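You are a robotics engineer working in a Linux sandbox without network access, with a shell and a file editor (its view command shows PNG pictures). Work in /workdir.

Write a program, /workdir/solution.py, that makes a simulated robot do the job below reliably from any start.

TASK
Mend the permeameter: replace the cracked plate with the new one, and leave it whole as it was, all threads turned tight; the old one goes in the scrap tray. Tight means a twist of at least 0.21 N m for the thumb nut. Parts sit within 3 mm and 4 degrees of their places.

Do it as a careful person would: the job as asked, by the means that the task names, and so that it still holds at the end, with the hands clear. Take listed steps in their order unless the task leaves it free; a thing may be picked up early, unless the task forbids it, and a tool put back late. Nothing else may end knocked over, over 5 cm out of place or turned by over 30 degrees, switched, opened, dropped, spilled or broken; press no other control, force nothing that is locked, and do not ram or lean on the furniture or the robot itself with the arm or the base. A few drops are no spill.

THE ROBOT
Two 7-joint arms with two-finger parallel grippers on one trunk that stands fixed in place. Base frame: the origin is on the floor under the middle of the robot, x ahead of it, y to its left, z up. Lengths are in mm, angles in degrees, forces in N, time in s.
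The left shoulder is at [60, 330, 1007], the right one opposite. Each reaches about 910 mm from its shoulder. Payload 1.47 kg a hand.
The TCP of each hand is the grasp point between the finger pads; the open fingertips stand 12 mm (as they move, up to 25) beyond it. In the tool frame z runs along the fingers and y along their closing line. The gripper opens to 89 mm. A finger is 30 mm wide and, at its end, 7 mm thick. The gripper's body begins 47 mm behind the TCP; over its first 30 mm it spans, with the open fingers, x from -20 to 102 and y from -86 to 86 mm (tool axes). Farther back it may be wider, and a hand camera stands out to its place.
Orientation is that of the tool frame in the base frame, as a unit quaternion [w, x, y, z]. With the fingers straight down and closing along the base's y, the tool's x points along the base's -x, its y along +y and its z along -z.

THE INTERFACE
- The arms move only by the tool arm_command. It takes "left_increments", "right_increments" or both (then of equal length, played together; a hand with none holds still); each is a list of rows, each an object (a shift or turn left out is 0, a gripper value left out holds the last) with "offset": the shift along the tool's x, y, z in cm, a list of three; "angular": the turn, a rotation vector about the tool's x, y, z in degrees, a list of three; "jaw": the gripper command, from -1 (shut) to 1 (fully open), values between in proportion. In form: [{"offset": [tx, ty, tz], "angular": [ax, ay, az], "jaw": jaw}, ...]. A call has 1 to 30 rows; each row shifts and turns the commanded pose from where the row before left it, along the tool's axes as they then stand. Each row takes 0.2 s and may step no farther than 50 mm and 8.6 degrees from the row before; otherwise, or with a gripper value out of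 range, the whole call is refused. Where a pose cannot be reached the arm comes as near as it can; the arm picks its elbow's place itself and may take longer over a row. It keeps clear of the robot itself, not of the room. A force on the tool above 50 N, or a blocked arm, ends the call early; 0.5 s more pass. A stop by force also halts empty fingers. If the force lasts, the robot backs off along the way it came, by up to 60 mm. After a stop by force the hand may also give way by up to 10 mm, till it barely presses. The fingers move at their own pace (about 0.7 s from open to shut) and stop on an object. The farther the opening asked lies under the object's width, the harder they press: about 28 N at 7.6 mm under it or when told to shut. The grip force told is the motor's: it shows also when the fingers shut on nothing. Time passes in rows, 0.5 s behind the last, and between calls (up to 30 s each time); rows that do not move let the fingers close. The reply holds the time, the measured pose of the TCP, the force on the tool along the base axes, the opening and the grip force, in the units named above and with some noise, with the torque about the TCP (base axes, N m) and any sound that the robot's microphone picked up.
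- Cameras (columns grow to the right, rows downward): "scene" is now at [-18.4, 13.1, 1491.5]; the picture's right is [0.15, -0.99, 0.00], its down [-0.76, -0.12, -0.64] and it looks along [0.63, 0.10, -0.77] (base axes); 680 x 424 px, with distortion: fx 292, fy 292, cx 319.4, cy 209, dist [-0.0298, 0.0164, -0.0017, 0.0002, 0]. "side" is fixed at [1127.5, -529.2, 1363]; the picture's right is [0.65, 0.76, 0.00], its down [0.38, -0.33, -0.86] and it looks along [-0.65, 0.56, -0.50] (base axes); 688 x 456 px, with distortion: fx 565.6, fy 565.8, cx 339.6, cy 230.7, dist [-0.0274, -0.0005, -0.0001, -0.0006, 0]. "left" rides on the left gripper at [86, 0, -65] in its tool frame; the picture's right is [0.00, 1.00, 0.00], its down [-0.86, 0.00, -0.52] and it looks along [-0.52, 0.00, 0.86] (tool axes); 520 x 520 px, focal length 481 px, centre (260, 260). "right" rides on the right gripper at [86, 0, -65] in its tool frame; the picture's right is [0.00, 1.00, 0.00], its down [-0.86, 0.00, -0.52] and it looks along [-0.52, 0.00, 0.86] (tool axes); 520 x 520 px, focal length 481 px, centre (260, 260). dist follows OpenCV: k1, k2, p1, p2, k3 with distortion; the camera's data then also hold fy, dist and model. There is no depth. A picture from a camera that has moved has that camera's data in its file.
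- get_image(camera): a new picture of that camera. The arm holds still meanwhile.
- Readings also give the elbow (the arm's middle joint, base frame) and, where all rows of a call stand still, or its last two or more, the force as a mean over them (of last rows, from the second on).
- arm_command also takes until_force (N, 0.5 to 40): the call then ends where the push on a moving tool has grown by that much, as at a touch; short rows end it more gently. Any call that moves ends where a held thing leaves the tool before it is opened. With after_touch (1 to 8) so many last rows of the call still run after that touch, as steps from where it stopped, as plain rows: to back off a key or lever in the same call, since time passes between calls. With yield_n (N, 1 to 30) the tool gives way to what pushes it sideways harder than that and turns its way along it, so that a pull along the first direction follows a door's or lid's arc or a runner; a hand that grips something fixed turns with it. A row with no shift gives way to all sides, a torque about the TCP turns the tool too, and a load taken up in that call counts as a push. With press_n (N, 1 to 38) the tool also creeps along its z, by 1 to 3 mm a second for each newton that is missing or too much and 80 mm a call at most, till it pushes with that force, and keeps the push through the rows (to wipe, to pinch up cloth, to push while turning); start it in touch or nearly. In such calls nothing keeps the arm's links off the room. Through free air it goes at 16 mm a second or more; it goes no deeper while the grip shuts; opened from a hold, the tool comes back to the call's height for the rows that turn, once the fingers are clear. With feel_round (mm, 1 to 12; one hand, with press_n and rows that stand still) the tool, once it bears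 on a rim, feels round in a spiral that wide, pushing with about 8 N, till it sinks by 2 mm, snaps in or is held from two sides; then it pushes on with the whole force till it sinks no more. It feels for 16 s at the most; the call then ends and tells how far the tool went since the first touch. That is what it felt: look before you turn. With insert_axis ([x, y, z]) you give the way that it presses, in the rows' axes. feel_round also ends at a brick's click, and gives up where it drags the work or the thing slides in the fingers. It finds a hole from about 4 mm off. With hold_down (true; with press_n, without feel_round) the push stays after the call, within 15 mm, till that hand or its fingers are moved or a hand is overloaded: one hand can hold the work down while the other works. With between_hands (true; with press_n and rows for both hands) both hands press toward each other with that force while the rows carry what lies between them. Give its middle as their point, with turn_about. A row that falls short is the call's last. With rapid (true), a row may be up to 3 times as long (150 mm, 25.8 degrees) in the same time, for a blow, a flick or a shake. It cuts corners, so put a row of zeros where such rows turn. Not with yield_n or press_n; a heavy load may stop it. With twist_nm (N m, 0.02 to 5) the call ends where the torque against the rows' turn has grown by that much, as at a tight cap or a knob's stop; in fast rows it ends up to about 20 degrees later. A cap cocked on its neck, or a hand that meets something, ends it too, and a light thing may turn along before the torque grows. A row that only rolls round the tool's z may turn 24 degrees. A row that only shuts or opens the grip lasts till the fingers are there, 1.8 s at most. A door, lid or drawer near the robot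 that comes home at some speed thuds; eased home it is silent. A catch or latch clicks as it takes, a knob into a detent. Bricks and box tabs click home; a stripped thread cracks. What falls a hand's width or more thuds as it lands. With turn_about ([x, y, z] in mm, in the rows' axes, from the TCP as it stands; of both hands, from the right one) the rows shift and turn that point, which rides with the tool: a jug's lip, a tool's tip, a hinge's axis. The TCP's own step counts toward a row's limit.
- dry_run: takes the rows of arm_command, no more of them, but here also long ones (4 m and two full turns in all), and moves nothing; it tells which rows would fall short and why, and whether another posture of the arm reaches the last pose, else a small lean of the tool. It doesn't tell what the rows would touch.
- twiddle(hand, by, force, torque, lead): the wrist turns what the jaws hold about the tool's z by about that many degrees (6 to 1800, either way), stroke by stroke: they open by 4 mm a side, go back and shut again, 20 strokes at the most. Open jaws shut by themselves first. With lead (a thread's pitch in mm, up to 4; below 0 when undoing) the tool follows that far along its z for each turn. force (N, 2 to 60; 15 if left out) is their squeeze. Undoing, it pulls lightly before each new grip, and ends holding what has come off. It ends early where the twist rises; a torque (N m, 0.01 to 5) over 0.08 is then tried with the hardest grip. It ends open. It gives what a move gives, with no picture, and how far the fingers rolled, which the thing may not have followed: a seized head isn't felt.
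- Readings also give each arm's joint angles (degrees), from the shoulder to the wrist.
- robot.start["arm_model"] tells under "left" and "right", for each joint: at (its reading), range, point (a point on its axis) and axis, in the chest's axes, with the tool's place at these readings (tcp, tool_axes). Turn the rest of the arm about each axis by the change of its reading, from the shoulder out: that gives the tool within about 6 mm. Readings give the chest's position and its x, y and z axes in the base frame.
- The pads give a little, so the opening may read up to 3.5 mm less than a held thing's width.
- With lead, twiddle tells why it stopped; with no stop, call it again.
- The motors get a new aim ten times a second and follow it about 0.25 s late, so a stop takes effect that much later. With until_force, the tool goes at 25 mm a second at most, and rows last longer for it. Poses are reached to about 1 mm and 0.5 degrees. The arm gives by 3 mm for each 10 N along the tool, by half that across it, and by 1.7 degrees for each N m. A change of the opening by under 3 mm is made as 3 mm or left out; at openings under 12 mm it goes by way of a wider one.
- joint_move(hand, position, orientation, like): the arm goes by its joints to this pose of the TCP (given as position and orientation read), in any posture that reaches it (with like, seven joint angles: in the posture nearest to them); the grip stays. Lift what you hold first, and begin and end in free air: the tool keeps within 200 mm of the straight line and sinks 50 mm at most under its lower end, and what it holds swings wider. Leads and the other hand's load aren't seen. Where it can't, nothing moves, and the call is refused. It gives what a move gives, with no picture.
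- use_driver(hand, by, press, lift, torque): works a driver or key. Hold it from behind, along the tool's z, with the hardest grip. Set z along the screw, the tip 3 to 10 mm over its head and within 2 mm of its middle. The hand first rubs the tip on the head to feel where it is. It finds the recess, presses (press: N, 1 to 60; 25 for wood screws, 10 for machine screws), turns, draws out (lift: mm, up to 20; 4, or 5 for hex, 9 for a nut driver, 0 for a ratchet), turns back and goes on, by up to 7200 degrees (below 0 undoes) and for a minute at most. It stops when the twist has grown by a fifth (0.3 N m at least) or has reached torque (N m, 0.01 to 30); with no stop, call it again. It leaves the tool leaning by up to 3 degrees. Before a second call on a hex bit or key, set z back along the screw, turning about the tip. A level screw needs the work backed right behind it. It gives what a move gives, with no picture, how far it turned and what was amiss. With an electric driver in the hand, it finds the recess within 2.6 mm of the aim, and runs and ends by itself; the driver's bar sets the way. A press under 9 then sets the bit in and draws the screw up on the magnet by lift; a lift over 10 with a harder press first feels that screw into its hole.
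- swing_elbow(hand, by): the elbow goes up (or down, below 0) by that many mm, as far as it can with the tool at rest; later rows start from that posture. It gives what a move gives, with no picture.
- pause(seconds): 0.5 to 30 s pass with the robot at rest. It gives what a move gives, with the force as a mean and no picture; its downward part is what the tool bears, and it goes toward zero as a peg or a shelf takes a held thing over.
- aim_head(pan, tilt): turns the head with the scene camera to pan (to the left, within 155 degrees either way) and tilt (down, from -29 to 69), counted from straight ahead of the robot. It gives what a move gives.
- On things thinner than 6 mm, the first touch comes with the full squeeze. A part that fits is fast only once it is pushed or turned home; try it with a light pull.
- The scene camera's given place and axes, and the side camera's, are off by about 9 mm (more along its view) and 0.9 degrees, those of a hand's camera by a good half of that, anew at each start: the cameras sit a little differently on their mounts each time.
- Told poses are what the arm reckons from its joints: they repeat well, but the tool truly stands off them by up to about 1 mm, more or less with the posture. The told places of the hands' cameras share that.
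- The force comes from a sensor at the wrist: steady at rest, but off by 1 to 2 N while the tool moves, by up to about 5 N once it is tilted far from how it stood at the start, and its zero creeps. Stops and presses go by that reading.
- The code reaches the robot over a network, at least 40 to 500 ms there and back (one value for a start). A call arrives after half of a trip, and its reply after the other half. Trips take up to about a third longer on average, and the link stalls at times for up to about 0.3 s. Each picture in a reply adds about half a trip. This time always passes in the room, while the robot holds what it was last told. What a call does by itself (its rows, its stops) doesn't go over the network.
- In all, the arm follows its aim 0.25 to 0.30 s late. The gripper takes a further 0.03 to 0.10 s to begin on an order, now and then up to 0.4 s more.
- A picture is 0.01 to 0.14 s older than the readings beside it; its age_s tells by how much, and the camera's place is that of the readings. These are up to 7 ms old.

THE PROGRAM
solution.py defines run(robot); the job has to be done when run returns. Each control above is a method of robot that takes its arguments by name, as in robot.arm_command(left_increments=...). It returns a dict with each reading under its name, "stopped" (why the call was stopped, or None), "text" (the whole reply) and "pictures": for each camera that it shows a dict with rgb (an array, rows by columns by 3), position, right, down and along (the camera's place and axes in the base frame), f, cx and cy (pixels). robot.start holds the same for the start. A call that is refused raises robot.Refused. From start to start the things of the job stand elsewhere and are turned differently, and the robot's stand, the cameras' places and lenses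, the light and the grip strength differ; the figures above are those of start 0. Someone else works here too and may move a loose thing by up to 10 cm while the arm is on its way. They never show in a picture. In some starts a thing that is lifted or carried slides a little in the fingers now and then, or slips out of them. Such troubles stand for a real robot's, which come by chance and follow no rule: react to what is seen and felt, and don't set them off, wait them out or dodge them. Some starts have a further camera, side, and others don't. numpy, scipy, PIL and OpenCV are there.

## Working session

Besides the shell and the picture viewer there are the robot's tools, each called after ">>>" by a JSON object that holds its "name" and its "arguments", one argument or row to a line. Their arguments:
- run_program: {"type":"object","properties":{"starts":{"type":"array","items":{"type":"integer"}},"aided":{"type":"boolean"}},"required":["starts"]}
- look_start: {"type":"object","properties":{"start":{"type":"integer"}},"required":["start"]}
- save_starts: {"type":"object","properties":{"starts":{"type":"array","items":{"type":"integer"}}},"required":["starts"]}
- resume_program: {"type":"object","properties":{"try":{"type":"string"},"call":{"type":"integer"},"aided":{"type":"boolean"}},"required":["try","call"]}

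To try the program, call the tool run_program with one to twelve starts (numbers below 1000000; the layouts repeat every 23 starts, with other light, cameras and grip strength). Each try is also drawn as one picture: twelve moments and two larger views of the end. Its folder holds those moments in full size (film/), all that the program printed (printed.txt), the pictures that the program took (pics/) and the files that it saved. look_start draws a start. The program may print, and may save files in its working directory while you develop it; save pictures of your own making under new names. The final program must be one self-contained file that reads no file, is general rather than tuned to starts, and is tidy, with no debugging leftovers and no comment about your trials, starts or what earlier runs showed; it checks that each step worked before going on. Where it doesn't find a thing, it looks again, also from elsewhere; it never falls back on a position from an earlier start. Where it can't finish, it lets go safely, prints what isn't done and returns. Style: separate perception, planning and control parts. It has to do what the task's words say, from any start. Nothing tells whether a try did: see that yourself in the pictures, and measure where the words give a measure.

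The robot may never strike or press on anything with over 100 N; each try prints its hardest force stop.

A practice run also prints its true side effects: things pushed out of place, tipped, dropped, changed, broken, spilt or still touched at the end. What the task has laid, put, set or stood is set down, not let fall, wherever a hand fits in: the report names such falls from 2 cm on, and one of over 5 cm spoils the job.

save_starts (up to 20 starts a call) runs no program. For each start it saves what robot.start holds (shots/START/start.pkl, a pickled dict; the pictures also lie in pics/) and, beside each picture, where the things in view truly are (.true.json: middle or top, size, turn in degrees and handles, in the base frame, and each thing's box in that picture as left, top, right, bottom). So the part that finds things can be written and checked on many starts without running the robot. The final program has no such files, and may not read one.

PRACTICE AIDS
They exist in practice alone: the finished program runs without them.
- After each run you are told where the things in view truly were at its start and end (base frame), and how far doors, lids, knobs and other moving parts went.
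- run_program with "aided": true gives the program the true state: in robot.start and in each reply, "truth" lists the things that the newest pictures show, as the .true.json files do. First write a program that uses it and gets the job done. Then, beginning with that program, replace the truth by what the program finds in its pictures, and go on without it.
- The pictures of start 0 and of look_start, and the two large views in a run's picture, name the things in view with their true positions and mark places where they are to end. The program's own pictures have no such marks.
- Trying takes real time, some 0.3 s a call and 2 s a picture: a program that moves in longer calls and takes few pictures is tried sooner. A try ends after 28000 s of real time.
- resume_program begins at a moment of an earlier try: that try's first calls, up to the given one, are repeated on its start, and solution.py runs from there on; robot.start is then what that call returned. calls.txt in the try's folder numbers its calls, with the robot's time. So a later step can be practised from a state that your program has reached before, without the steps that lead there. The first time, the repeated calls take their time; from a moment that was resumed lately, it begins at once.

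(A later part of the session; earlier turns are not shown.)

```bash
cd /workdir; sed -e 's/| joint angles[^|]*| elbow[^|]*//' -e 's/| left joints allow[^|]*//' runs/012_start2/printed.txt | cut -c1-400
```

```text
go right [ 380 -300 1100] -> [ 379.6 -301.  1099.9] err [-0.4 -1.  -0.1] rot 0.26 F [-0.3  0.  -0.4] w 88.8 t 1.9 
go left [ 560  140 1000] -> [559.8 139.3 999.9] err [-0.2 -0.7 -0.1] rot 0.33 F [ 0.   0.  -0.1] w 88.8 t 4.2 
   real 0.9
go left [637. 140. 920.] -> [636.4 139.9 920.3] err [-0.6 -0.1  0.3] rot 0.27 F [-0.5  0.2  1. ] w 88.8 t 7.1 
jaw 46 -> 45.9 gf 0.0 F [-0.2  0.4  0. ] p [637.5 139.1 919.6] 
go left [637.  140.  861.5] -> [636.9 139.6 861.2] err [-0.1 -0.4 -0.3] rot 0.25 F [-0.3  0.   0.1] w 45.9 t 12.3 
clock: 13.5 | position: [637.0, 139.7, 861.7] | orientation: [0.002, 0.765, -0.643, 0.0] | wrist_force: [-0.4, -0.1, 0.1] | mean force: [-0.35, 0.03, 0.14] | moment: [0.01, -0.05, 0.0] | grip_width: 45.9 | gripper_force: 0.1 
jaw 10 -> 31.2 gf 27.6 F [-2.6  0.2  0.5] p [636.4 139.6 861.6] 
clock: 16.1 | position: [636.4, 139.6, 861.6] | orientation: [0.002, 0.765, -0.643, 0.0] | wrist_force: [-2.8, 0.0, 0.5] | mean force: [-2.82, 0.03, 0.4] | moment: [-0.02, 0.0, 0.01] | grip_width: 31.2 | gripper_force: 27.9 
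clock: 17.5 | position: [636.4, 140.1, 861.6] | orientation: [0.003, 0.78, -0.626, -0.002] | wrist_force: [-4.9, 0.9, 0.8] | mean force: [-4.71, 0.77, 0.67] | moment: [-0.01, -0.01, -0.16] | grip_width: 31.2 | gripper_force: 28.5 
clock: 18.8 | position: [636.4, 139.7, 861.7] | orientation: [0.002, 0.797, -0.604, -0.002] | wrist_force: [-4.2, 0.6, 0.5] | mean force: [-4.11, 0.64, 0.46] | moment: [-0.03, -0.01, -0.11] | grip_width: 30.9 | gripper_force: 27.5 
clock: 20.1 | position: [636.3, 139.6, 861.6] | orientation: [0.001, 0.814, -0.581, 0.0] | wrist_force: [-3.7, 0.2, 0.6] | mean force: [-3.87, 0.25, 0.61] | moment: [-0.02, 0.08, -0.03] | grip_width: 30.0 | gripper_force: 27.8 
clock: 21.5 | position: [636.4, 139.2, 861.7] | orientation: [0.001, 0.826, -0.564, -0.001] | wrist_force: [-4.4, 0.7, 0.7] | mean force: [-4.33, 0.68, 0.62] | moment: [0.01, -0.07, -0.23] | grip_width: 29.7 | gripper_force: 28.6 
clock: 22.8 | position: [636.4, 139.2, 861.7] | orientation: [0.001, 0.841, -0.541, -0.001] | wrist_force: [-4.9, 0.6, 0.3] | mean force: [-4.72, 0.64, 0.24] | moment: [0.02, -0.04, -0.24] | grip_width: 29.7 | gripper_force: 28.0 
clock: 24.2 | position: [636.3, 139.2, 861.7] | orientation: [0.0, 0.854, -0.52, 0.0] | wrist_force: [-5.1, 0.8, 0.5] | mean force: [-4.9, 0.81, 0.4] | moment: [0.03, -0.07, -0.27] | grip_width: 29.7 | gripper_force: 27.6 
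clock: 25.5 | position: [636.2, 139.2, 861.7] | orientation: [0.0, 0.868, -0.496, 0.0] | wrist_force: [-4.9, 0.4, 0.6] | mean force: [-4.82, 0.47, 0.57] | moment: [0.01, -0.02, -0.24] | grip_width: 29.7 | gripper_force: 27.8 
clock: 26.9 | position: [636.2, 139.2, 861.7] | orientation: [0.0, 0.881, -0.473, 0.0] | wrist_force: [-5.0, 0.6, 0.7] | mean force: [-4.93, 0.73, 0.71] | moment: [0.0, -0.05, -0.22] | grip_width: 29.7 | gripper_force: 28.2 
[('cell base', [636.0, 80.0, 795.0], -91.0, 0), ('thumb nut', [637.0, 140.0, 841.0], -78.0, 0), ('thumb nut', [635.0, 40.0, 841.0], -91.0, 0)]
clock: 29.0 | position: [636.5, 138.1, 862.4] | orientation: [0.002, 0.683, 0.73, -0.002] | wrist_force: [-1.1, -3.0, -0.1] | moment: [-0.19, -0.01, -0.04] | grip_width: 29.7 | gripper_force: 27.6 
   real 4.2
[('cell base', [636.0, 80.0, 795.0], -91.0, 0), ('thumb nut', [637.0, 140.0, 841.0], 72.0, 0), ('thumb nut', [635.0, 40.0, 841.0], -91.0, 0)]
clock: 34.0 | position: [636.2, 139.5, 861.7] | orientation: [-0.003, 0.906, -0.423, -0.001] | wrist_force: [-1.6, -0.7, -0.2] | moment: [-0.01, -0.05, -0.14] | grip_width: 29.7 | gripper_force: 28.0 | stopped in row 20 (left hand): the torque grew by the amount asked; the commanded pose is now the measured one
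   real 9.7
[('cell base', [636.0, 80.0, 795.0], -91.0, 0), ('thumb nut', [637.0, 140.0, 841.0], -72.0, 0), ('thumb nut', [635.0, 40.0, 841.0], -91.0, 0)]
clock: 35.2 | position: [636.2, 139.4, 861.7] | orientation: [-0.003, 0.907, -0.422, -0.001] | wrist_force: [-0.9, -0.3, -0.1] | mean force: [-1.11, -0.47, -0.15] | moment: [0.01, -0.08, -0.12] | grip_width: 29.7 | gripper_force: 27.7 
clock: 36.6 | position: [636.2, 139.4, 861.7] | orientation: [-0.004, 0.898, -0.441, -0.001] | wrist_force: [-0.5, -0.4, -0.1] | mean force: [-0.68, -0.53, -0.13] | moment: [0.0, -0.04, 0.16] | grip_width: 29.7 | gripper_force: 28.2 
[('cell base', [636.0, 80.0, 795.0], -91.0, 0), ('thumb nut', [637.0, 140.0, 841.0], -74.0, 0), ('thumb nut', [635.0, 40.0, 841.0], -91.0, 0)]
clock: 37.9 | position: [636.3, 139.5, 861.7] | orientation: [-0.004, 0.885, -0.465, -0.001] | wrist_force: [-0.2, -0.4, -0.3] | mean force: [-0.31, -0.38, -0.31] | moment: [0.0, -0.03, 0.19] | grip_width: 29.7 | gripper_force: 28.0 
[('cell base', [636.0, 80.0, 795.0], -91.0, 0), ('thumb nut', [637.0, 140.0, 841.0], -77.0, 0), ('thumb nut', [635.0, 40.0, 841.0], -91.0, 0)]
clock: 39.3 | position: [636.3, 139.5, 861.7] | orientation: [-0.004, 0.874, -0.486, -0.001] | wrist_force: [-0.1, -0.1, -0.2] | mean force: [0.0, 0.04, -0.13] | moment: [0.03, -0.05, 0.17] | grip_width: 29.7 | gripper_force: 27.7 
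[('cell base', [636.0, 80.0, 795.0], -91.0, 0), ('thumb nut', [637.0, 140.0, 841.0], -80.0, 0), ('thumb nut', [635.0, 40.0, 841.0], -91.0, 0)]
clock: 40.6 | position: [636.3, 139.5, 861.7] | orientation: [-0.004, 0.86, -0.51, -0.001] | wrist_force: [-0.2, -0.1, -0.2] | mean force: [-0.18, -0.19, -0.28] | moment: [0.01, -0.03, 0.26] | grip_width: 29.7 | gripper_force: 27.6 
[('cell base', [636.0, 80.0, 795.0], -91.0, 0), ('thumb nut', [637.0, 140.0, 841.0], -83.0, 0), ('thumb nut', [635.0, 40.0, 841.0], -91.0, 0)]
clock: 41.9 | position: [636.4, 139.6, 861.7] | orientation: [-0.003, 0.847, -0.531, 0.0] | wrist_force: [-0.3, -0.6, -0.4] | mean force: [-0.19, -0.62, -0.28] | moment: [0.04, -0.05, 0.26] | grip_width: 29.7 | gripper_force: 28.3 
[('cell base', [636.0, 80.0, 795.0], -91.0, 0), ('thumb nut', [637.0, 140.0, 841.0], -86.0, 0), ('thumb nut', [635.0, 40.0, 841.0], -91.0, 0)]
clock: 43.3 | position: [636.4, 139.6, 861.7] | orientation: [-0.003, 0.833, -0.553, 0.0] | wrist_force: [0.1, -0.3, -0.2] | mean force: [0.08, -0.36, -0.01] | moment: [0.02, -0.02, 0.26] | grip_width: 29.7 | gripper_force: 28.3 
[('cell base', [636.0, 80.0, 795.0], -91.0, 0), ('thumb nut', [637.0, 140.0, 841.0], -89.0, 0), ('thumb nut', [635.0, 40.0, 841.0], -91.0, 0)]
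clock: 44.6 | position: [636.4, 139.6, 861.7] | orientation: [-0.002, 0.822, -0.57, 0.0] | wrist_force: [-0.2, -0.5, -0.1] | mean force: [-0.16, -0.48, -0.06] | moment: [0.0, -0.02, 0.6] | grip_width: 29.7 | gripper_force: 27.5 
[('cell base', [636.0, 80.0, 795.0], -91.0, 0), ('thumb nut', [637.0, 140.0, 841.0], -91.0, 0), ('thumb nut', [635.0, 40.0, 841.0], -91.0, 0)]
jaw 46 -> 45.9 gf 0.1 F [-0.3 -0.2 -0.2] p [636.4 139.6 861.7] 
go left [637.  140.  861.5] -> [636.4 139.6 861.7] err [-0.6 -0.4  0.2] rot 0.37 F [-0.2 -0.4 -0.3] w 45.9 t 47.7 
clock: 67.2 | position: [636.9, 138.5, 862.4] | orientation: [0.001, 0.094, 0.996, 0.002] | wrist_force: [-0.3, 0.1, 0.0] | mean force: [-0.32, 0.16, -0.01] | moment: [-0.02, -0.06, -0.01] | grip_width: 45.6 | gripper_force: 0.1 | fingers rolled: -200.0 | strokes: 3
[('cell base', [636.0, 80.0, 795.0], -91.0, 0), ('thumb nut', [637.0, 140.0, 842.0], 102.0, 0), ('thumb nut', [635.0, 40.0, 841.0], -91.0, 0)]
clock: 84.5 | position: [636.8, 139.1, 861.9] | orientation: [0.0, 0.982, 0.187, 0.003] | wrist_force: [0.1, -0.3, 0.0] | mean force: [0.17, -0.28, 0.03] | moment: [0.04, 0.01, 0.0] | grip_width: 44.7 | gripper_force: 0.0 | fingers rolled: 198.0 | strokes: 3 | stopped: the twist at the wrist rose to the torque asked for
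[('cell base', [635.0, 80.0, 795.0], -92.0, 0), ('thumb nut', [637.0, 140.0, 841.0], -91.0, 0), ('thumb nut', [634.0, 40.0, 841.0], -92.0, 0)]
go left [637.  140.  861.5] -> [636.7 140.1 861.7] err [-0.3  0.1  0.2] rot 0.34 F [-0.1 -0.5 -0.1] w 44.7 t 85.4 
jaw 10 -> 29.7 gf 28.1 F [ 2.4 -1.2  0.8] p [638.  139.5 862.6] 
clock: 88.0 | position: [638.0, 139.5, 862.6] | orientation: [0.0, 0.982, 0.187, 0.0] | wrist_force: [2.4, -1.3, 0.8] | mean force: [2.38, -1.27, 0.78] | moment: [0.0, -0.01, 0.02] | grip_width: 29.7 | gripper_force: 28.2 
clock: 89.3 | position: [638.0, 139.5, 862.6] | orientation: [-0.001, 0.98, 0.201, 0.001] | wrist_force: [2.7, -0.8, 0.8] | mean force: [2.74, -0.62, 0.63] | moment: [0.11, 0.04, -0.29] | grip_width: 29.7 | gripper_force: 28.1 
clock: 90.7 | position: [637.9, 139.5, 862.7] | orientation: [-0.001, 0.976, 0.218, 0.001] | wrist_force: [3.1, -0.1, 1.3] | mean force: [3.01, -0.12, 1.34] | moment: [0.05, 0.04, -0.3] | grip_width: 29.7 | gripper_force: 28.2 
clock: 92.0 | position: [637.9, 139.6, 862.7] | orientation: [-0.001, 0.972, 0.233, 0.003] | wrist_force: [2.5, 0.1, 2.1] | mean force: [3.15, 0.03, 1.52] | moment: [0.05, -0.01, -0.28] | grip_width: 29.7 | gripper_force: 28.0 
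clock: 93.3 | position: [637.9, 139.6, 862.7] | orientation: [0.0, 0.967, 0.254, 0.002] | wrist_force: [3.1, -0.1, 1.0] | mean force: [2.4, 0.16, 1.37] | moment: [0.0, -0.23, -0.25] | grip_width: 29.7 | gripper_force: 28.3 
clock: 94.7 | position: [637.8, 139.7, 862.7] | orientation: [-0.001, 0.963, 0.269, 0.003] | wrist_force: [2.8, -0.4, 1.7] | mean force: [3.38, -0.48, 1.59] | moment: [0.05, -0.04, -0.22] | grip_width: 29.7 | gripper_force: 27.6 
clock: 96.0 | position: [637.8, 139.7, 862.6] | orientation: [0.0, 0.958, 0.286, 0.002] | wrist_force: [3.0, -0.6, 1.8] | mean force: [3.03, -0.56, 1.63] | moment: [0.03, -0.14, -0.23] | grip_width: 29.7 | gripper_force: 27.6 
jaw 50 -> 49.5 gf 0.1 F [-0.1  0.1 -0.1] p [636.7 140.  861.4] 
go left [637. 140. 920.] -> [636.2 139.9 920.2] err [-0.8 -0.1  0.2] rot 0.38 F [-0.3 -0.1 -0.7] w 49.5 t 98.3 
   real 1.1
go left [636.  90. 920.] -> [636.2  90.4 919.4] err [ 0.2  0.4 -0.6] rot 0.37 F [-0.1  0.1  0.2] w 50.1 t 101.4 
go left [636.   90.  847.7] -> [635.7  89.7 848.5] err [-0.3 -0.3  0.8] rot 0.37 F [-0.1  0.1  0.5] w 49.5 t 105.0 
clock: 106.2 | position: [635.7, 89.7, 848.8] | orientation: [-0.001, -0.703, 0.711, 0.0] | wrist_force: [-0.1, 0.1, 0.4] | mean force: [-0.09, 0.13, 0.48] | moment: [-0.02, -0.02, 0.0] | grip_width: 49.5 | gripper_force: 0.1 
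jaw 10 -> 32.1 gf 27.6 F [-0.1 -0.1  0.9] p [635.7  89.6 848. ] 
go left [636.   90.  849.7] -> [635.7  89.7 848.1] err [-0.3 -0.3 -1.6] rot 0.37 F [ 1.3 -0.6 -3.7] w 32.1 t 108.3 
clock: 109.6 | position: [635.7, 89.7, 848.1] | orientation: [0.0, -0.703, 0.711, -0.001] | wrist_force: [0.0, -0.2, -5.0] | mean force: [0.43, -0.3, -4.59] | moment: [-0.07, -0.1, 0.0] | grip_width: 32.1 | gripper_force: 27.8 
go left [636.   90.  851.7] -> [635.7  89.7 848.1] err [-0.3 -0.3 -3.6] rot 0.37 F [ 1.1 -0.6 -9.3] w 32.1 t 110.5 
clock: 111.7 | position: [635.7, 89.7, 848.1] | orientation: [0.0, -0.703, 0.711, -0.001] | wrist_force: [0.2, -0.4, -10.9] | mean force: [0.43, -0.4, -10.46] | moment: [0.01, -0.12, -0.05] | grip_width: 32.1 | gripper_force: 27.7 
go left [636.   90.  853.7] -> [635.7  89.7 848.1] err [-0.3 -0.3 -5.6] rot 0.37 F [  1.3  -0.9 -15.1] w 32.1 t 112.7 
clock: 113.9 | position: [635.7, 89.7, 848.1] | orientation: [0.0, -0.703, 0.711, -0.001] | wrist_force: [1.1, -1.2, -15.0] | mean force: [1.25, -1.14, -15.07] | moment: [-0.01, -0.14, 0.02] | grip_width: 32.1 | gripper_force: 28.1 
go left [636.   90.  855.7] -> [635.2  90.  848.1] err [-0.8 -0.  -7.6] rot 0.25 F [  1.4  -1.4 -17.7] w 32.1 t 114.8 
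clock: 116.1 | position: [635.1, 90.0, 848.1] | orientation: [-0.001, -0.702, 0.712, -0.001] | wrist_force: [0.6, -1.3, -17.4] | mean force: [0.7, -1.15, -17.42] | moment: [0.0, -0.17, -0.08] | grip_width: 32.1 | gripper_force: 27.8 
go left [636.   90.  857.7] -> [634.5  91.7 848.5] err [-1.5  1.7 -9.2] rot 0.48 F [  0.   -0.2 -19.2] w 32.1 t 117.0 
clock: 118.2 | position: [634.6, 91.5, 848.5] | orientation: [-0.002, -0.703, 0.711, 0.003] | wrist_force: [-0.2, 0.5, -18.8] | mean force: [-0.11, 0.31, -18.99] | moment: [-0.03, -0.01, 0.0] | grip_width: 32.1 | gripper_force: 28.0 
[('cell base', [634.0, 82.0, 795.0], -92.0, 0), ('new plate', [547.0, -64.0, 744.0], -99.0, 0), ('brass soil ring', [634.0, 92.0, 791.0], -91.0, 1), ('cell head', [635.0, 92.0, 832.0], -91.0, 1), ('thumb nut', [636.0, 142.0, 841.0], -79.0, 1), ('thumb nut', [633.0, 42.0, 841.0], -92.0, 1), ('cracked plate', [634.0, 92.0, 767.0], -91.0, 0)]
go left [636.   90.  847.7] -> [635.2  91.3 848.2] err [-0.8  1.3  0.5] rot 0.26 F [-6.6  3.   0.3] w 32.1 t 120.1 
jaw 50 -> 49.5 gf 0.0 F [ 0.1 -0.3  0.3] p [634.9  91.3 846.9] 
```

```bash
cd /workdir; ls; ls dev runs | head -60; cat dev/base.py; cat /tmp/mont.py
```

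```text
dev
pics
runs
shots
solution.py
start0
view
dev:
base.py
e1.py
e2.py
e3.py
e4.py
e5.py
e6.py
e7.py
e8.py

runs:
003_start2
004_start2
005_start2
006_start2
007_start2
008_start2
009_start2
010_start2
011_start2
012_start2
import numpy as np, cv2, pickle, time
from scipy.spatial.transform import Rotation as Rot
np.set_printoptions(suppress=True,linewidth=200)
def quat2R(q):
    return Rot.from_quat([q[1],q[2],q[3],q[0]]).as_matrix()
def R2quat(R):
    q=Rot.from_matrix(R).as_quat(); return [float(q[3]),float(q[0]),float(q[1]),float(q[2])]
DOWN=np.diag([-1.,1.,-1.])
def down(yaw,pitch=0):
    return Rot.from_euler('z',yaw,degrees=True).as_matrix()@DOWN@Rot.from_euler('y',pitch,degrees=True).as_matrix()
def yawof(R): return np.degrees(np.arctan2(-R[0,1],R[1,1]))%360
def short(rep,h='left'):
    return ' | '.join(l.replace(h+'_','') for l in rep['text'].split('\n') if not l.startswith(('right' if h=='left' else 'left','chest','head')))
def tr(rep,*names):
    return [(t['name'],t.get('centre'),t.get('yaw'),t.get('tilt')) for t in rep['truth'] if t['name'] in names]
def tip(w): return 12.7+np.sqrt(55**2-(35.465-(89-w)/2)**2)-42.04
class Arm:
    def __init__(s,robot,hand):
        s.r=robot;s.h=hand;s.last=robot.start
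        if hand+'_position' not in s.last: s.last=robot.pause(seconds=0.5)
        s.sync()
    def sync(s): s.cp=s.p;s.cR=s.R
    def take(s,rep,verbose=False):
        s.last=rep
        if verbose: print(short(rep,s.h))
        return rep
    @property
    def p(s): return np.array(s.last[s.h+'_position'],float)
    @property
    def R(s): return quat2R(s.last[s.h+'_orientation'])
    @property
    def F(s): return np.array(s.last[s.h+'_wrist_force'],float)
    @property
    def w(s): return s.last[s.h+'_grip_width']
    def rows(s,p,R,step=40,turn=8,jaw=None):
        p0=s.cp;R0=s.cR
        p=np.array(p,float)
        rv=Rot.from_matrix(R0.T@R).as_rotvec()
        n=max(1,int(np.ceil(max(np.linalg.norm(p-p0)/step,np.degrees(np.linalg.norm(rv))/turn))))
        out=[];Rk=R0
        for k in range(n):
            row={'offset':[float(v) for v in Rk.T@(p-p0)/n/10],'angular':[float(v) for v in np.degrees(rv)/n]}
            if jaw is not None: row['jaw']=jaw
            out.append(row);Rk=Rk@Rot.from_rotvec(rv/n).as_matrix()
        return out
    def cmd(s,rows,verbose=False,**k):
        rep=s.take(s.r.arm_command(**{s.h+'_increments':rows},**k),verbose)
        for r in rows:
            s.cp=s.cp+s.cR@np.array(r.get('offset',[0,0,0]))*10
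            s.cR=s.cR@Rot.from_rotvec(r.get('angular',[0,0,0]),degrees=True).as_matrix()
        if rep['stopped'] or 'out of reach' in rep['text'] or 'yield_n' in k or 'press_n' in k: s.sync()
        return rep
    def go(s,p,R=None,step=40,turn=8,jaw=None,verbose=False,**k):
        R=s.cR if R is None else R
        rows=s.rows(p,R,step,turn,jaw)
        while rows:
            rep=s.cmd(rows[:30],verbose,**k);rows=rows[30:]
            if rep['stopped']: break
        print('go',s.h,np.round(p,1),'->',s.p,'err',np.round(s.p-p,1),'rot',round(np.degrees(Rot.from_matrix(R.T@s.R).magnitude()),2),'F',s.F,'w',s.w,'t',rep['clock'],rep['stopped'] or '')
        return rep
    def jaw(s,w,verbose=False):
        rep=s.cmd([{'jaw':float(np.clip(w/89*2-1,-1,1))}],verbose)
        print('jaw',w,'->',s.w,'gf',rep[s.h+'_gripper_force'],'F',s.F,'p',s.p,rep['stopped'] or '')
        return rep
    def pic(s,name=None,cam=None):
        cam=cam or s.h
        rep=s.r.get_image(camera=cam)
        pic=dict(rep['pictures'][cam]);pic['tcp']=s.p;pic['R']=s.R;pic['truth']=rep.get('truth');pic['w']=s.w
        if name: pickle.dump(pic,open(name+'.pkl','wb'))
        return pic
    def look(s,target,dist,yaw,elev,name=None):
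        R=down(yaw,-(58.8-elev))
        along=R@np.array([-0.518,0,0.855])
        cam=np.array(target)-dist*along
        s.go(cam-R@np.array([86,0,-65]),R)
        return s.pic(name)
    def roll(s,deg,dz=0,rate=24,verbose=True,**k):
        n=int(np.ceil(abs(deg)/rate))
        t=time.time()
        rep=s.cmd([{'offset':[0,0,dz/n/10],'angular':[0,0,deg/n]}]*n,verbose,**k)
        print('   real',round(time.time()-t,1))
        return rep
    def rel(s):
        j=s.last[s.h+'_joint angles'][6]
        return 180+j if s.h=='left' else 180-j
    def phi(s,p):
        return np.degrees(np.arctan2(p[1]-(330 if s.h=='left' else -330),p[0]-60))
    def turn_to(s,yaw,p=None):
        """vertical tool; yaw reached without crossing the wrist's limit"""
        p=s.cp if p is None else np.array(p,float)
        cur=yawof(s.cR)
        cur_u=cur+360*round((s.phi(s.cp)+s.rel()-cur)/360)
        tgt=s.phi(p)+(yaw-s.phi(p))%360
        d=tgt-cur_u
        if abs(d)>0.5: s.roll(-d,verbose=False)
        return s.go(p,down(yaw))
    def fine(s,p,R=None,tol=0.35):
        R=s.cR if R is None else R
        p=np.array(p,float)
        s.go(p,R)
        for k in range(3):
            s.cmd([{}]);s.sync()
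            if np.linalg.norm(s.p-p)<tol*1.5 and Rot.from_matrix(R.T@s.R).magnitude()<0.006: break
            s.go(p,R)
        s.cp=p;s.cR=R
ALL=('thumb nut','cell base','cell head','brass soil ring','cracked plate','new plate')
def weigh(L):
    L.take(L.r.pause(seconds=0.5),True)
import sys,cv2,numpy as np
def mont(files,out,cols,scale=1.0):
    ims=[cv2.imread(f) for f in files]
    ims=[cv2.resize(i,None,fx=scale,fy=scale,interpolation=cv2.INTER_AREA if scale<1 else cv2.INTER_CUBIC) for i in ims]
    h=max(i.shape[0] for i in ims);w=max(i.shape[1] for i in ims)
    rows=(len(ims)+cols-1)//cols
    M=np.zeros((rows*h,cols*w,3),np.uint8)
    for k,i in enumerate(ims):
        r,c=divmod(k,cols);M[r*h:r*h+i.shape[0],c*w:c*w+i.shape[1]]=i
        cv2.putText(M,'/'.join(files[k].split('/')[-3:]).replace('/pics','').replace('.png',''),(c*w+3,r*h+14),0,0.45,(0,255,255),1)
    cv2.imwrite(out,M)
if __name__=='__main__':
    mont(sys.argv[4:],sys.argv[1],int(sys.argv[2]),float(sys.argv[3]))
```

```bash
cd /workdir; cat dev/e8.py; cat dev/e7.py | head -120; cat shots/2/pics/*scene*.true.json | head -80
```

```text
def run(robot):
    L=Arm(robot,'left');Rr=Arm(robot,'right')
    Rr.go([380,-300,1100],down(0))
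    L.last=Rr.last
    n=np.array([637,140,0.]);Z=np.array([0,0,1.])
    L.go([560,140,1000],down(30))
    L.turn_to(100,n+920*Z);L.jaw(46)
    L.go(n+861.5*Z,step=10,until_force=5);weigh(L)
    L.jaw(10);weigh(L)
    for k in range(8):
        L.cmd([{'angular':[0,0,-3]},{},{}],True)
    print(tr(L.last,'thumb nut','cell base'))
    L.roll(-150,-0.5)
    print(tr(L.last,'thumb nut','cell base'))
    L.roll(240,0.7,rate=8,twist_nm=0.1)
    print(tr(L.last,'thumb nut','cell base'))
    weigh(L)
    for k in range(8):
        L.cmd([{'angular':[0,0,3]},{},{}],True)
        print(tr(L.last,'thumb nut','cell base'))
        if abs(L.last['left_moment'][2])>0.36: break
    L.jaw(46);L.sync();L.go(n+861.5*Z,down(150))
    rep=L.take(robot.twiddle(hand='left',by=-200,force=20,lead=-1.25),True);print(tr(L.last,'thumb nut','cell base'))
    rep=L.take(robot.twiddle(hand='left',by=500,force=15,lead=1.25,torque=0.3),True);print(tr(L.last,'thumb nut','cell base'))
    L.sync();L.go(n+861.5*Z,down(yawof(L.R)));L.jaw(10);weigh(L)
    for k in range(6):
        L.cmd([{'angular':[0,0,-2]},{},{}],True)
    L.jaw(50)
    L.go(n+920*Z);L.turn_to(89,[636,90,920]);L.go([636,90,822.5+tip(32)],step=10,until_force=5);weigh(L);L.jaw(10)
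    for k in range(5):
        L.go(L.cp+[0,0,2]);weigh(L)
    print(tr(L.last,*ALL))
    L.go(L.cp-[0,0,10],step=2)
    L.jaw(50)
def run(robot):
    L=Arm(robot,'left')
    for k in range(4):
        t=time.time()
        rep=L.take(robot.twiddle(hand='left',by=1080,force=15,lead=1.25,torque=0.3))
        print(short(rep),time.time()-t)
        print({k:v for k,v in rep.items() if k not in('text','truth') and not k.startswith(('left','right','chest'))})
        print(tr(rep,'thumb nut','cell base'))
        L.pic('n%d'%k)
        if rep['stopped']: break
    L.sync()
    L.go(L.p+[0,0,50])
    for tgt in ([600,100,920],[700,150,900],[560,200,900]):
        L.go(tgt,down(200))
        for k in range(4): print('  pic',L.pic()['position'])
        for k in range(3): L.cmd([{}]);print('  row',L.p,L.last['clock'],L.pic()['position'])
        for k in range(2): L.take(robot.pause(seconds=0.5));print('  pause',L.p,L.last['clock'],L.pic()['position'])
{"time_s": 0.0, "things": [{"name": "cell base", "centre": [636.0, 80.0, 795.0], "size": [155.0, 90.0, 109.0], "yaw": -91.0, "tilt": 0, "foot_top_z": [740.0, 849.0], "box": [233, 196, 282, 234]}, {"name": "new plate", "centre": [547.0, -64.0, 744.0], "size": [54.0, 54.0, 9.0], "yaw": -99.0, "tilt": 0, "foot_top_z": [740.0, 749.0], "box": [297, 229, 314, 244]}, {"name": "brass soil ring", "centre": [636.0, 90.0, 791.0], "size": [54.0, 54.0, 40.0], "yaw": -91.0, "tilt": 0, "foot_top_z": [771.0, 811.0], "box": [245, 208, 264, 222]}, {"name": "cell head", "centre": [636.0, 90.0, 832.0], "size": [132.0, 58.0, 42.0], "yaw": -91.0, "tilt": 0, "foot_top_z": [811.0, 853.0], "box": [230, 198, 274, 213]}, {"name": "thumb nut", "centre": [637.0, 140.0, 841.0], "size": [32.0, 32.0, 16.0], "yaw": -91.0, "tilt": 0, "foot_top_z": [833.0, 849.0],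 "box": [229, 197, 240, 207]}, {"name": "thumb nut", "centre": [635.0, 40.0, 841.0], "size": [32.0, 32.0, 16.0], "yaw": -91.0, "tilt": 0, "foot_top_z": [833.0, 849.0], "box": [262, 193, 273, 203]}, {"name": "cracked plate", "centre": [636.0, 90.0, 766.0], "size": [54.0, 54.0, 9.0], "yaw": -91.0, "tilt": 0, "foot_top_z": [762.0, 771.0], "box": [248, 216, 264, 224]}, {"name": "scrap", "top": [760.0, -170.0, 744.0], "size": [144.0, 109.0], "yaw": -90.0}]}
```

View /workdir/start0/pics/000_scene.png

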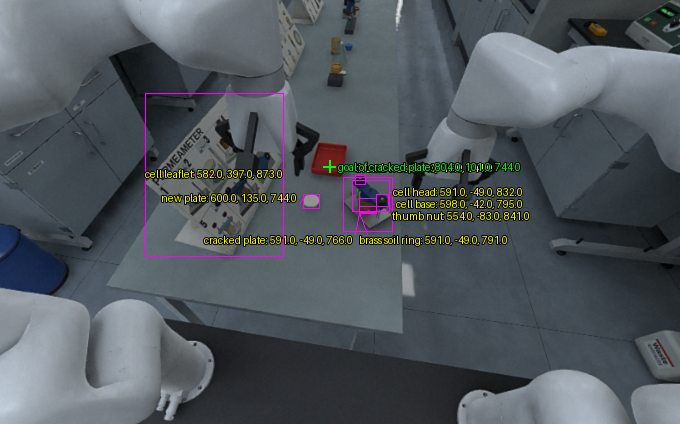

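```bash
cd /workdir; python /tmp/mont.py view/a.png 3 0.9 $(for s in 1 2 3 4 5 6 7 8 9 10 11 12; do ls shots/$s/pics/*scene.png; done); ls shots/1/pics; ls runs/009_start2 runs/009_start2/pics | head -80
```

```text
000_left.json
000_left.png
000_left.true.json
000_right.json
000_right.png
000_right.true.json
000_scene.json
000_scene.png
000_scene.true.json
000_side.json
000_side.png
000_side.true.json
runs/009_start2:
a0.pkl
a1.pkl
a2.pkl
a3.pkl
a4.pkl
a5.pkl
a6.pkl
a7.pkl
a8.pkl
a9.pkl
b0.pkl
b1.pkl
b2.pkl
b3.pkl
b4.pkl
b5.pkl
b6.pkl
b7.pkl
b8.pkl
b9.pkl
c0.pkl
c1.pkl
calls.txt
film
film.png
pics
printed.txt
solution.py

runs/009_start2/pics:
140_left.json
140_left.png
149_left.json
149_left.png
153_left.json
153_left.png
155_left.json
155_left.png
158_left.json
158_left.png
160_left.json
160_left.png
162_left.json
162_left.png
168_left.json
168_left.png
171_left.json
171_left.png
173_left.json
173_left.png
176_left.json
176_left.png
178_left.json
178_left.png
181_left.json
181_left.png
183_left.json
183_left.png
191_left.json
191_left.png
193_left.json
193_left.png
195_left.json
195_left.png
198_left.json
198_left.png
200_left.json
200_left.png
202_left.json
202_left.png
206_left.json
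206_left.png
208_left.json
208_left.png
```

View /workdir/view/a.png

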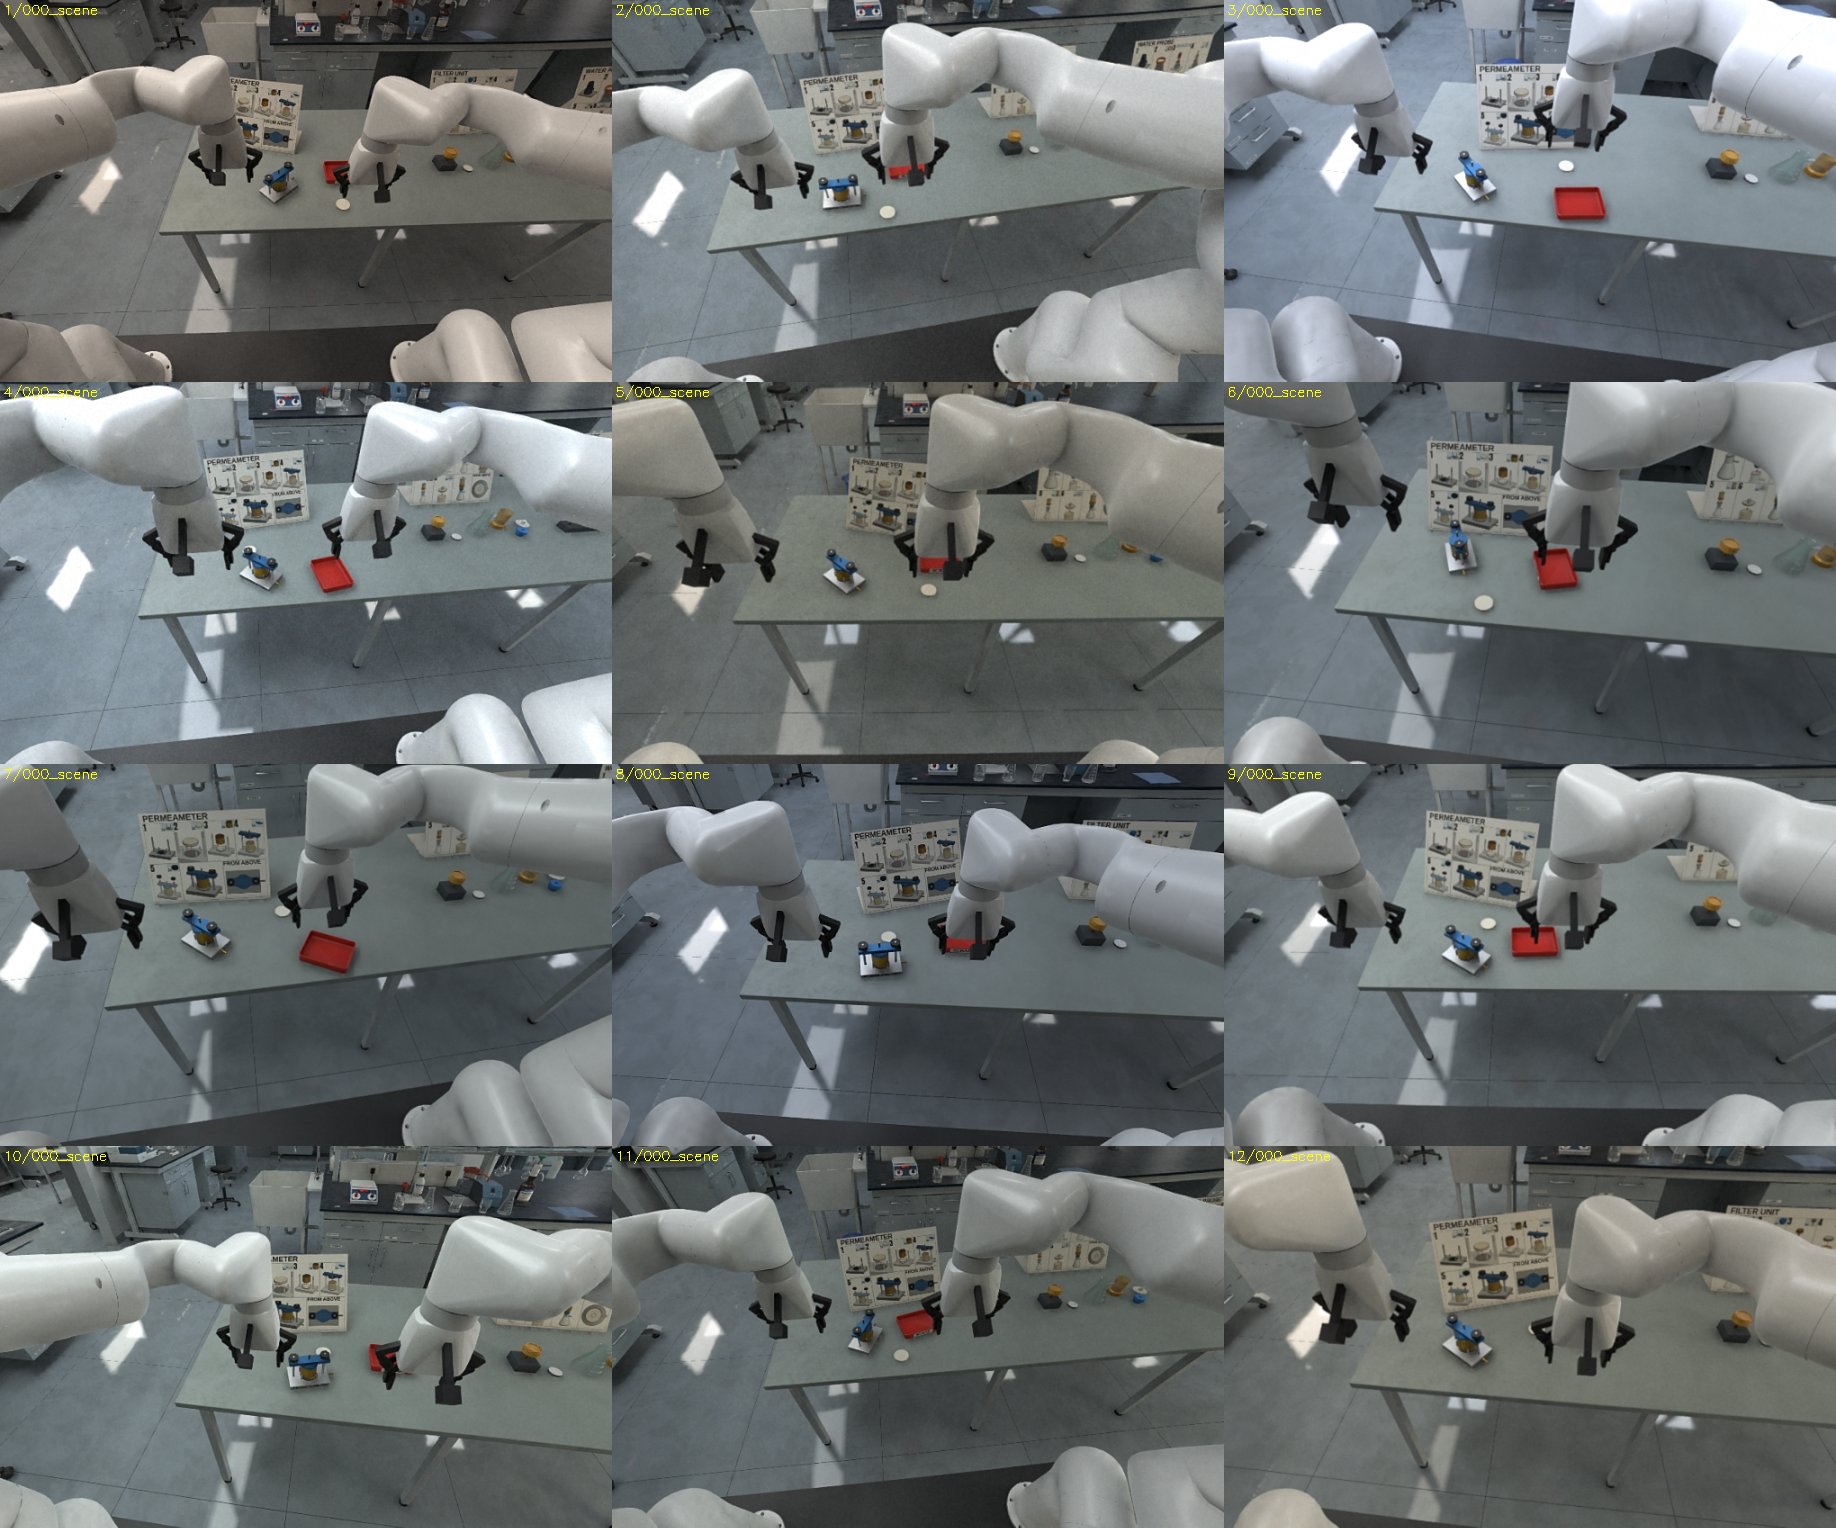

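```bash
cd /workdir; python /tmp/mont.py view/a.png 4 0.9 $(ls runs/009_start2/pics/*.png | head -12); python /tmp/mont.py view/b.png 4 0.9 $(ls runs/009_start2/pics/*.png | tail -10)
```

```text
(no output)
```

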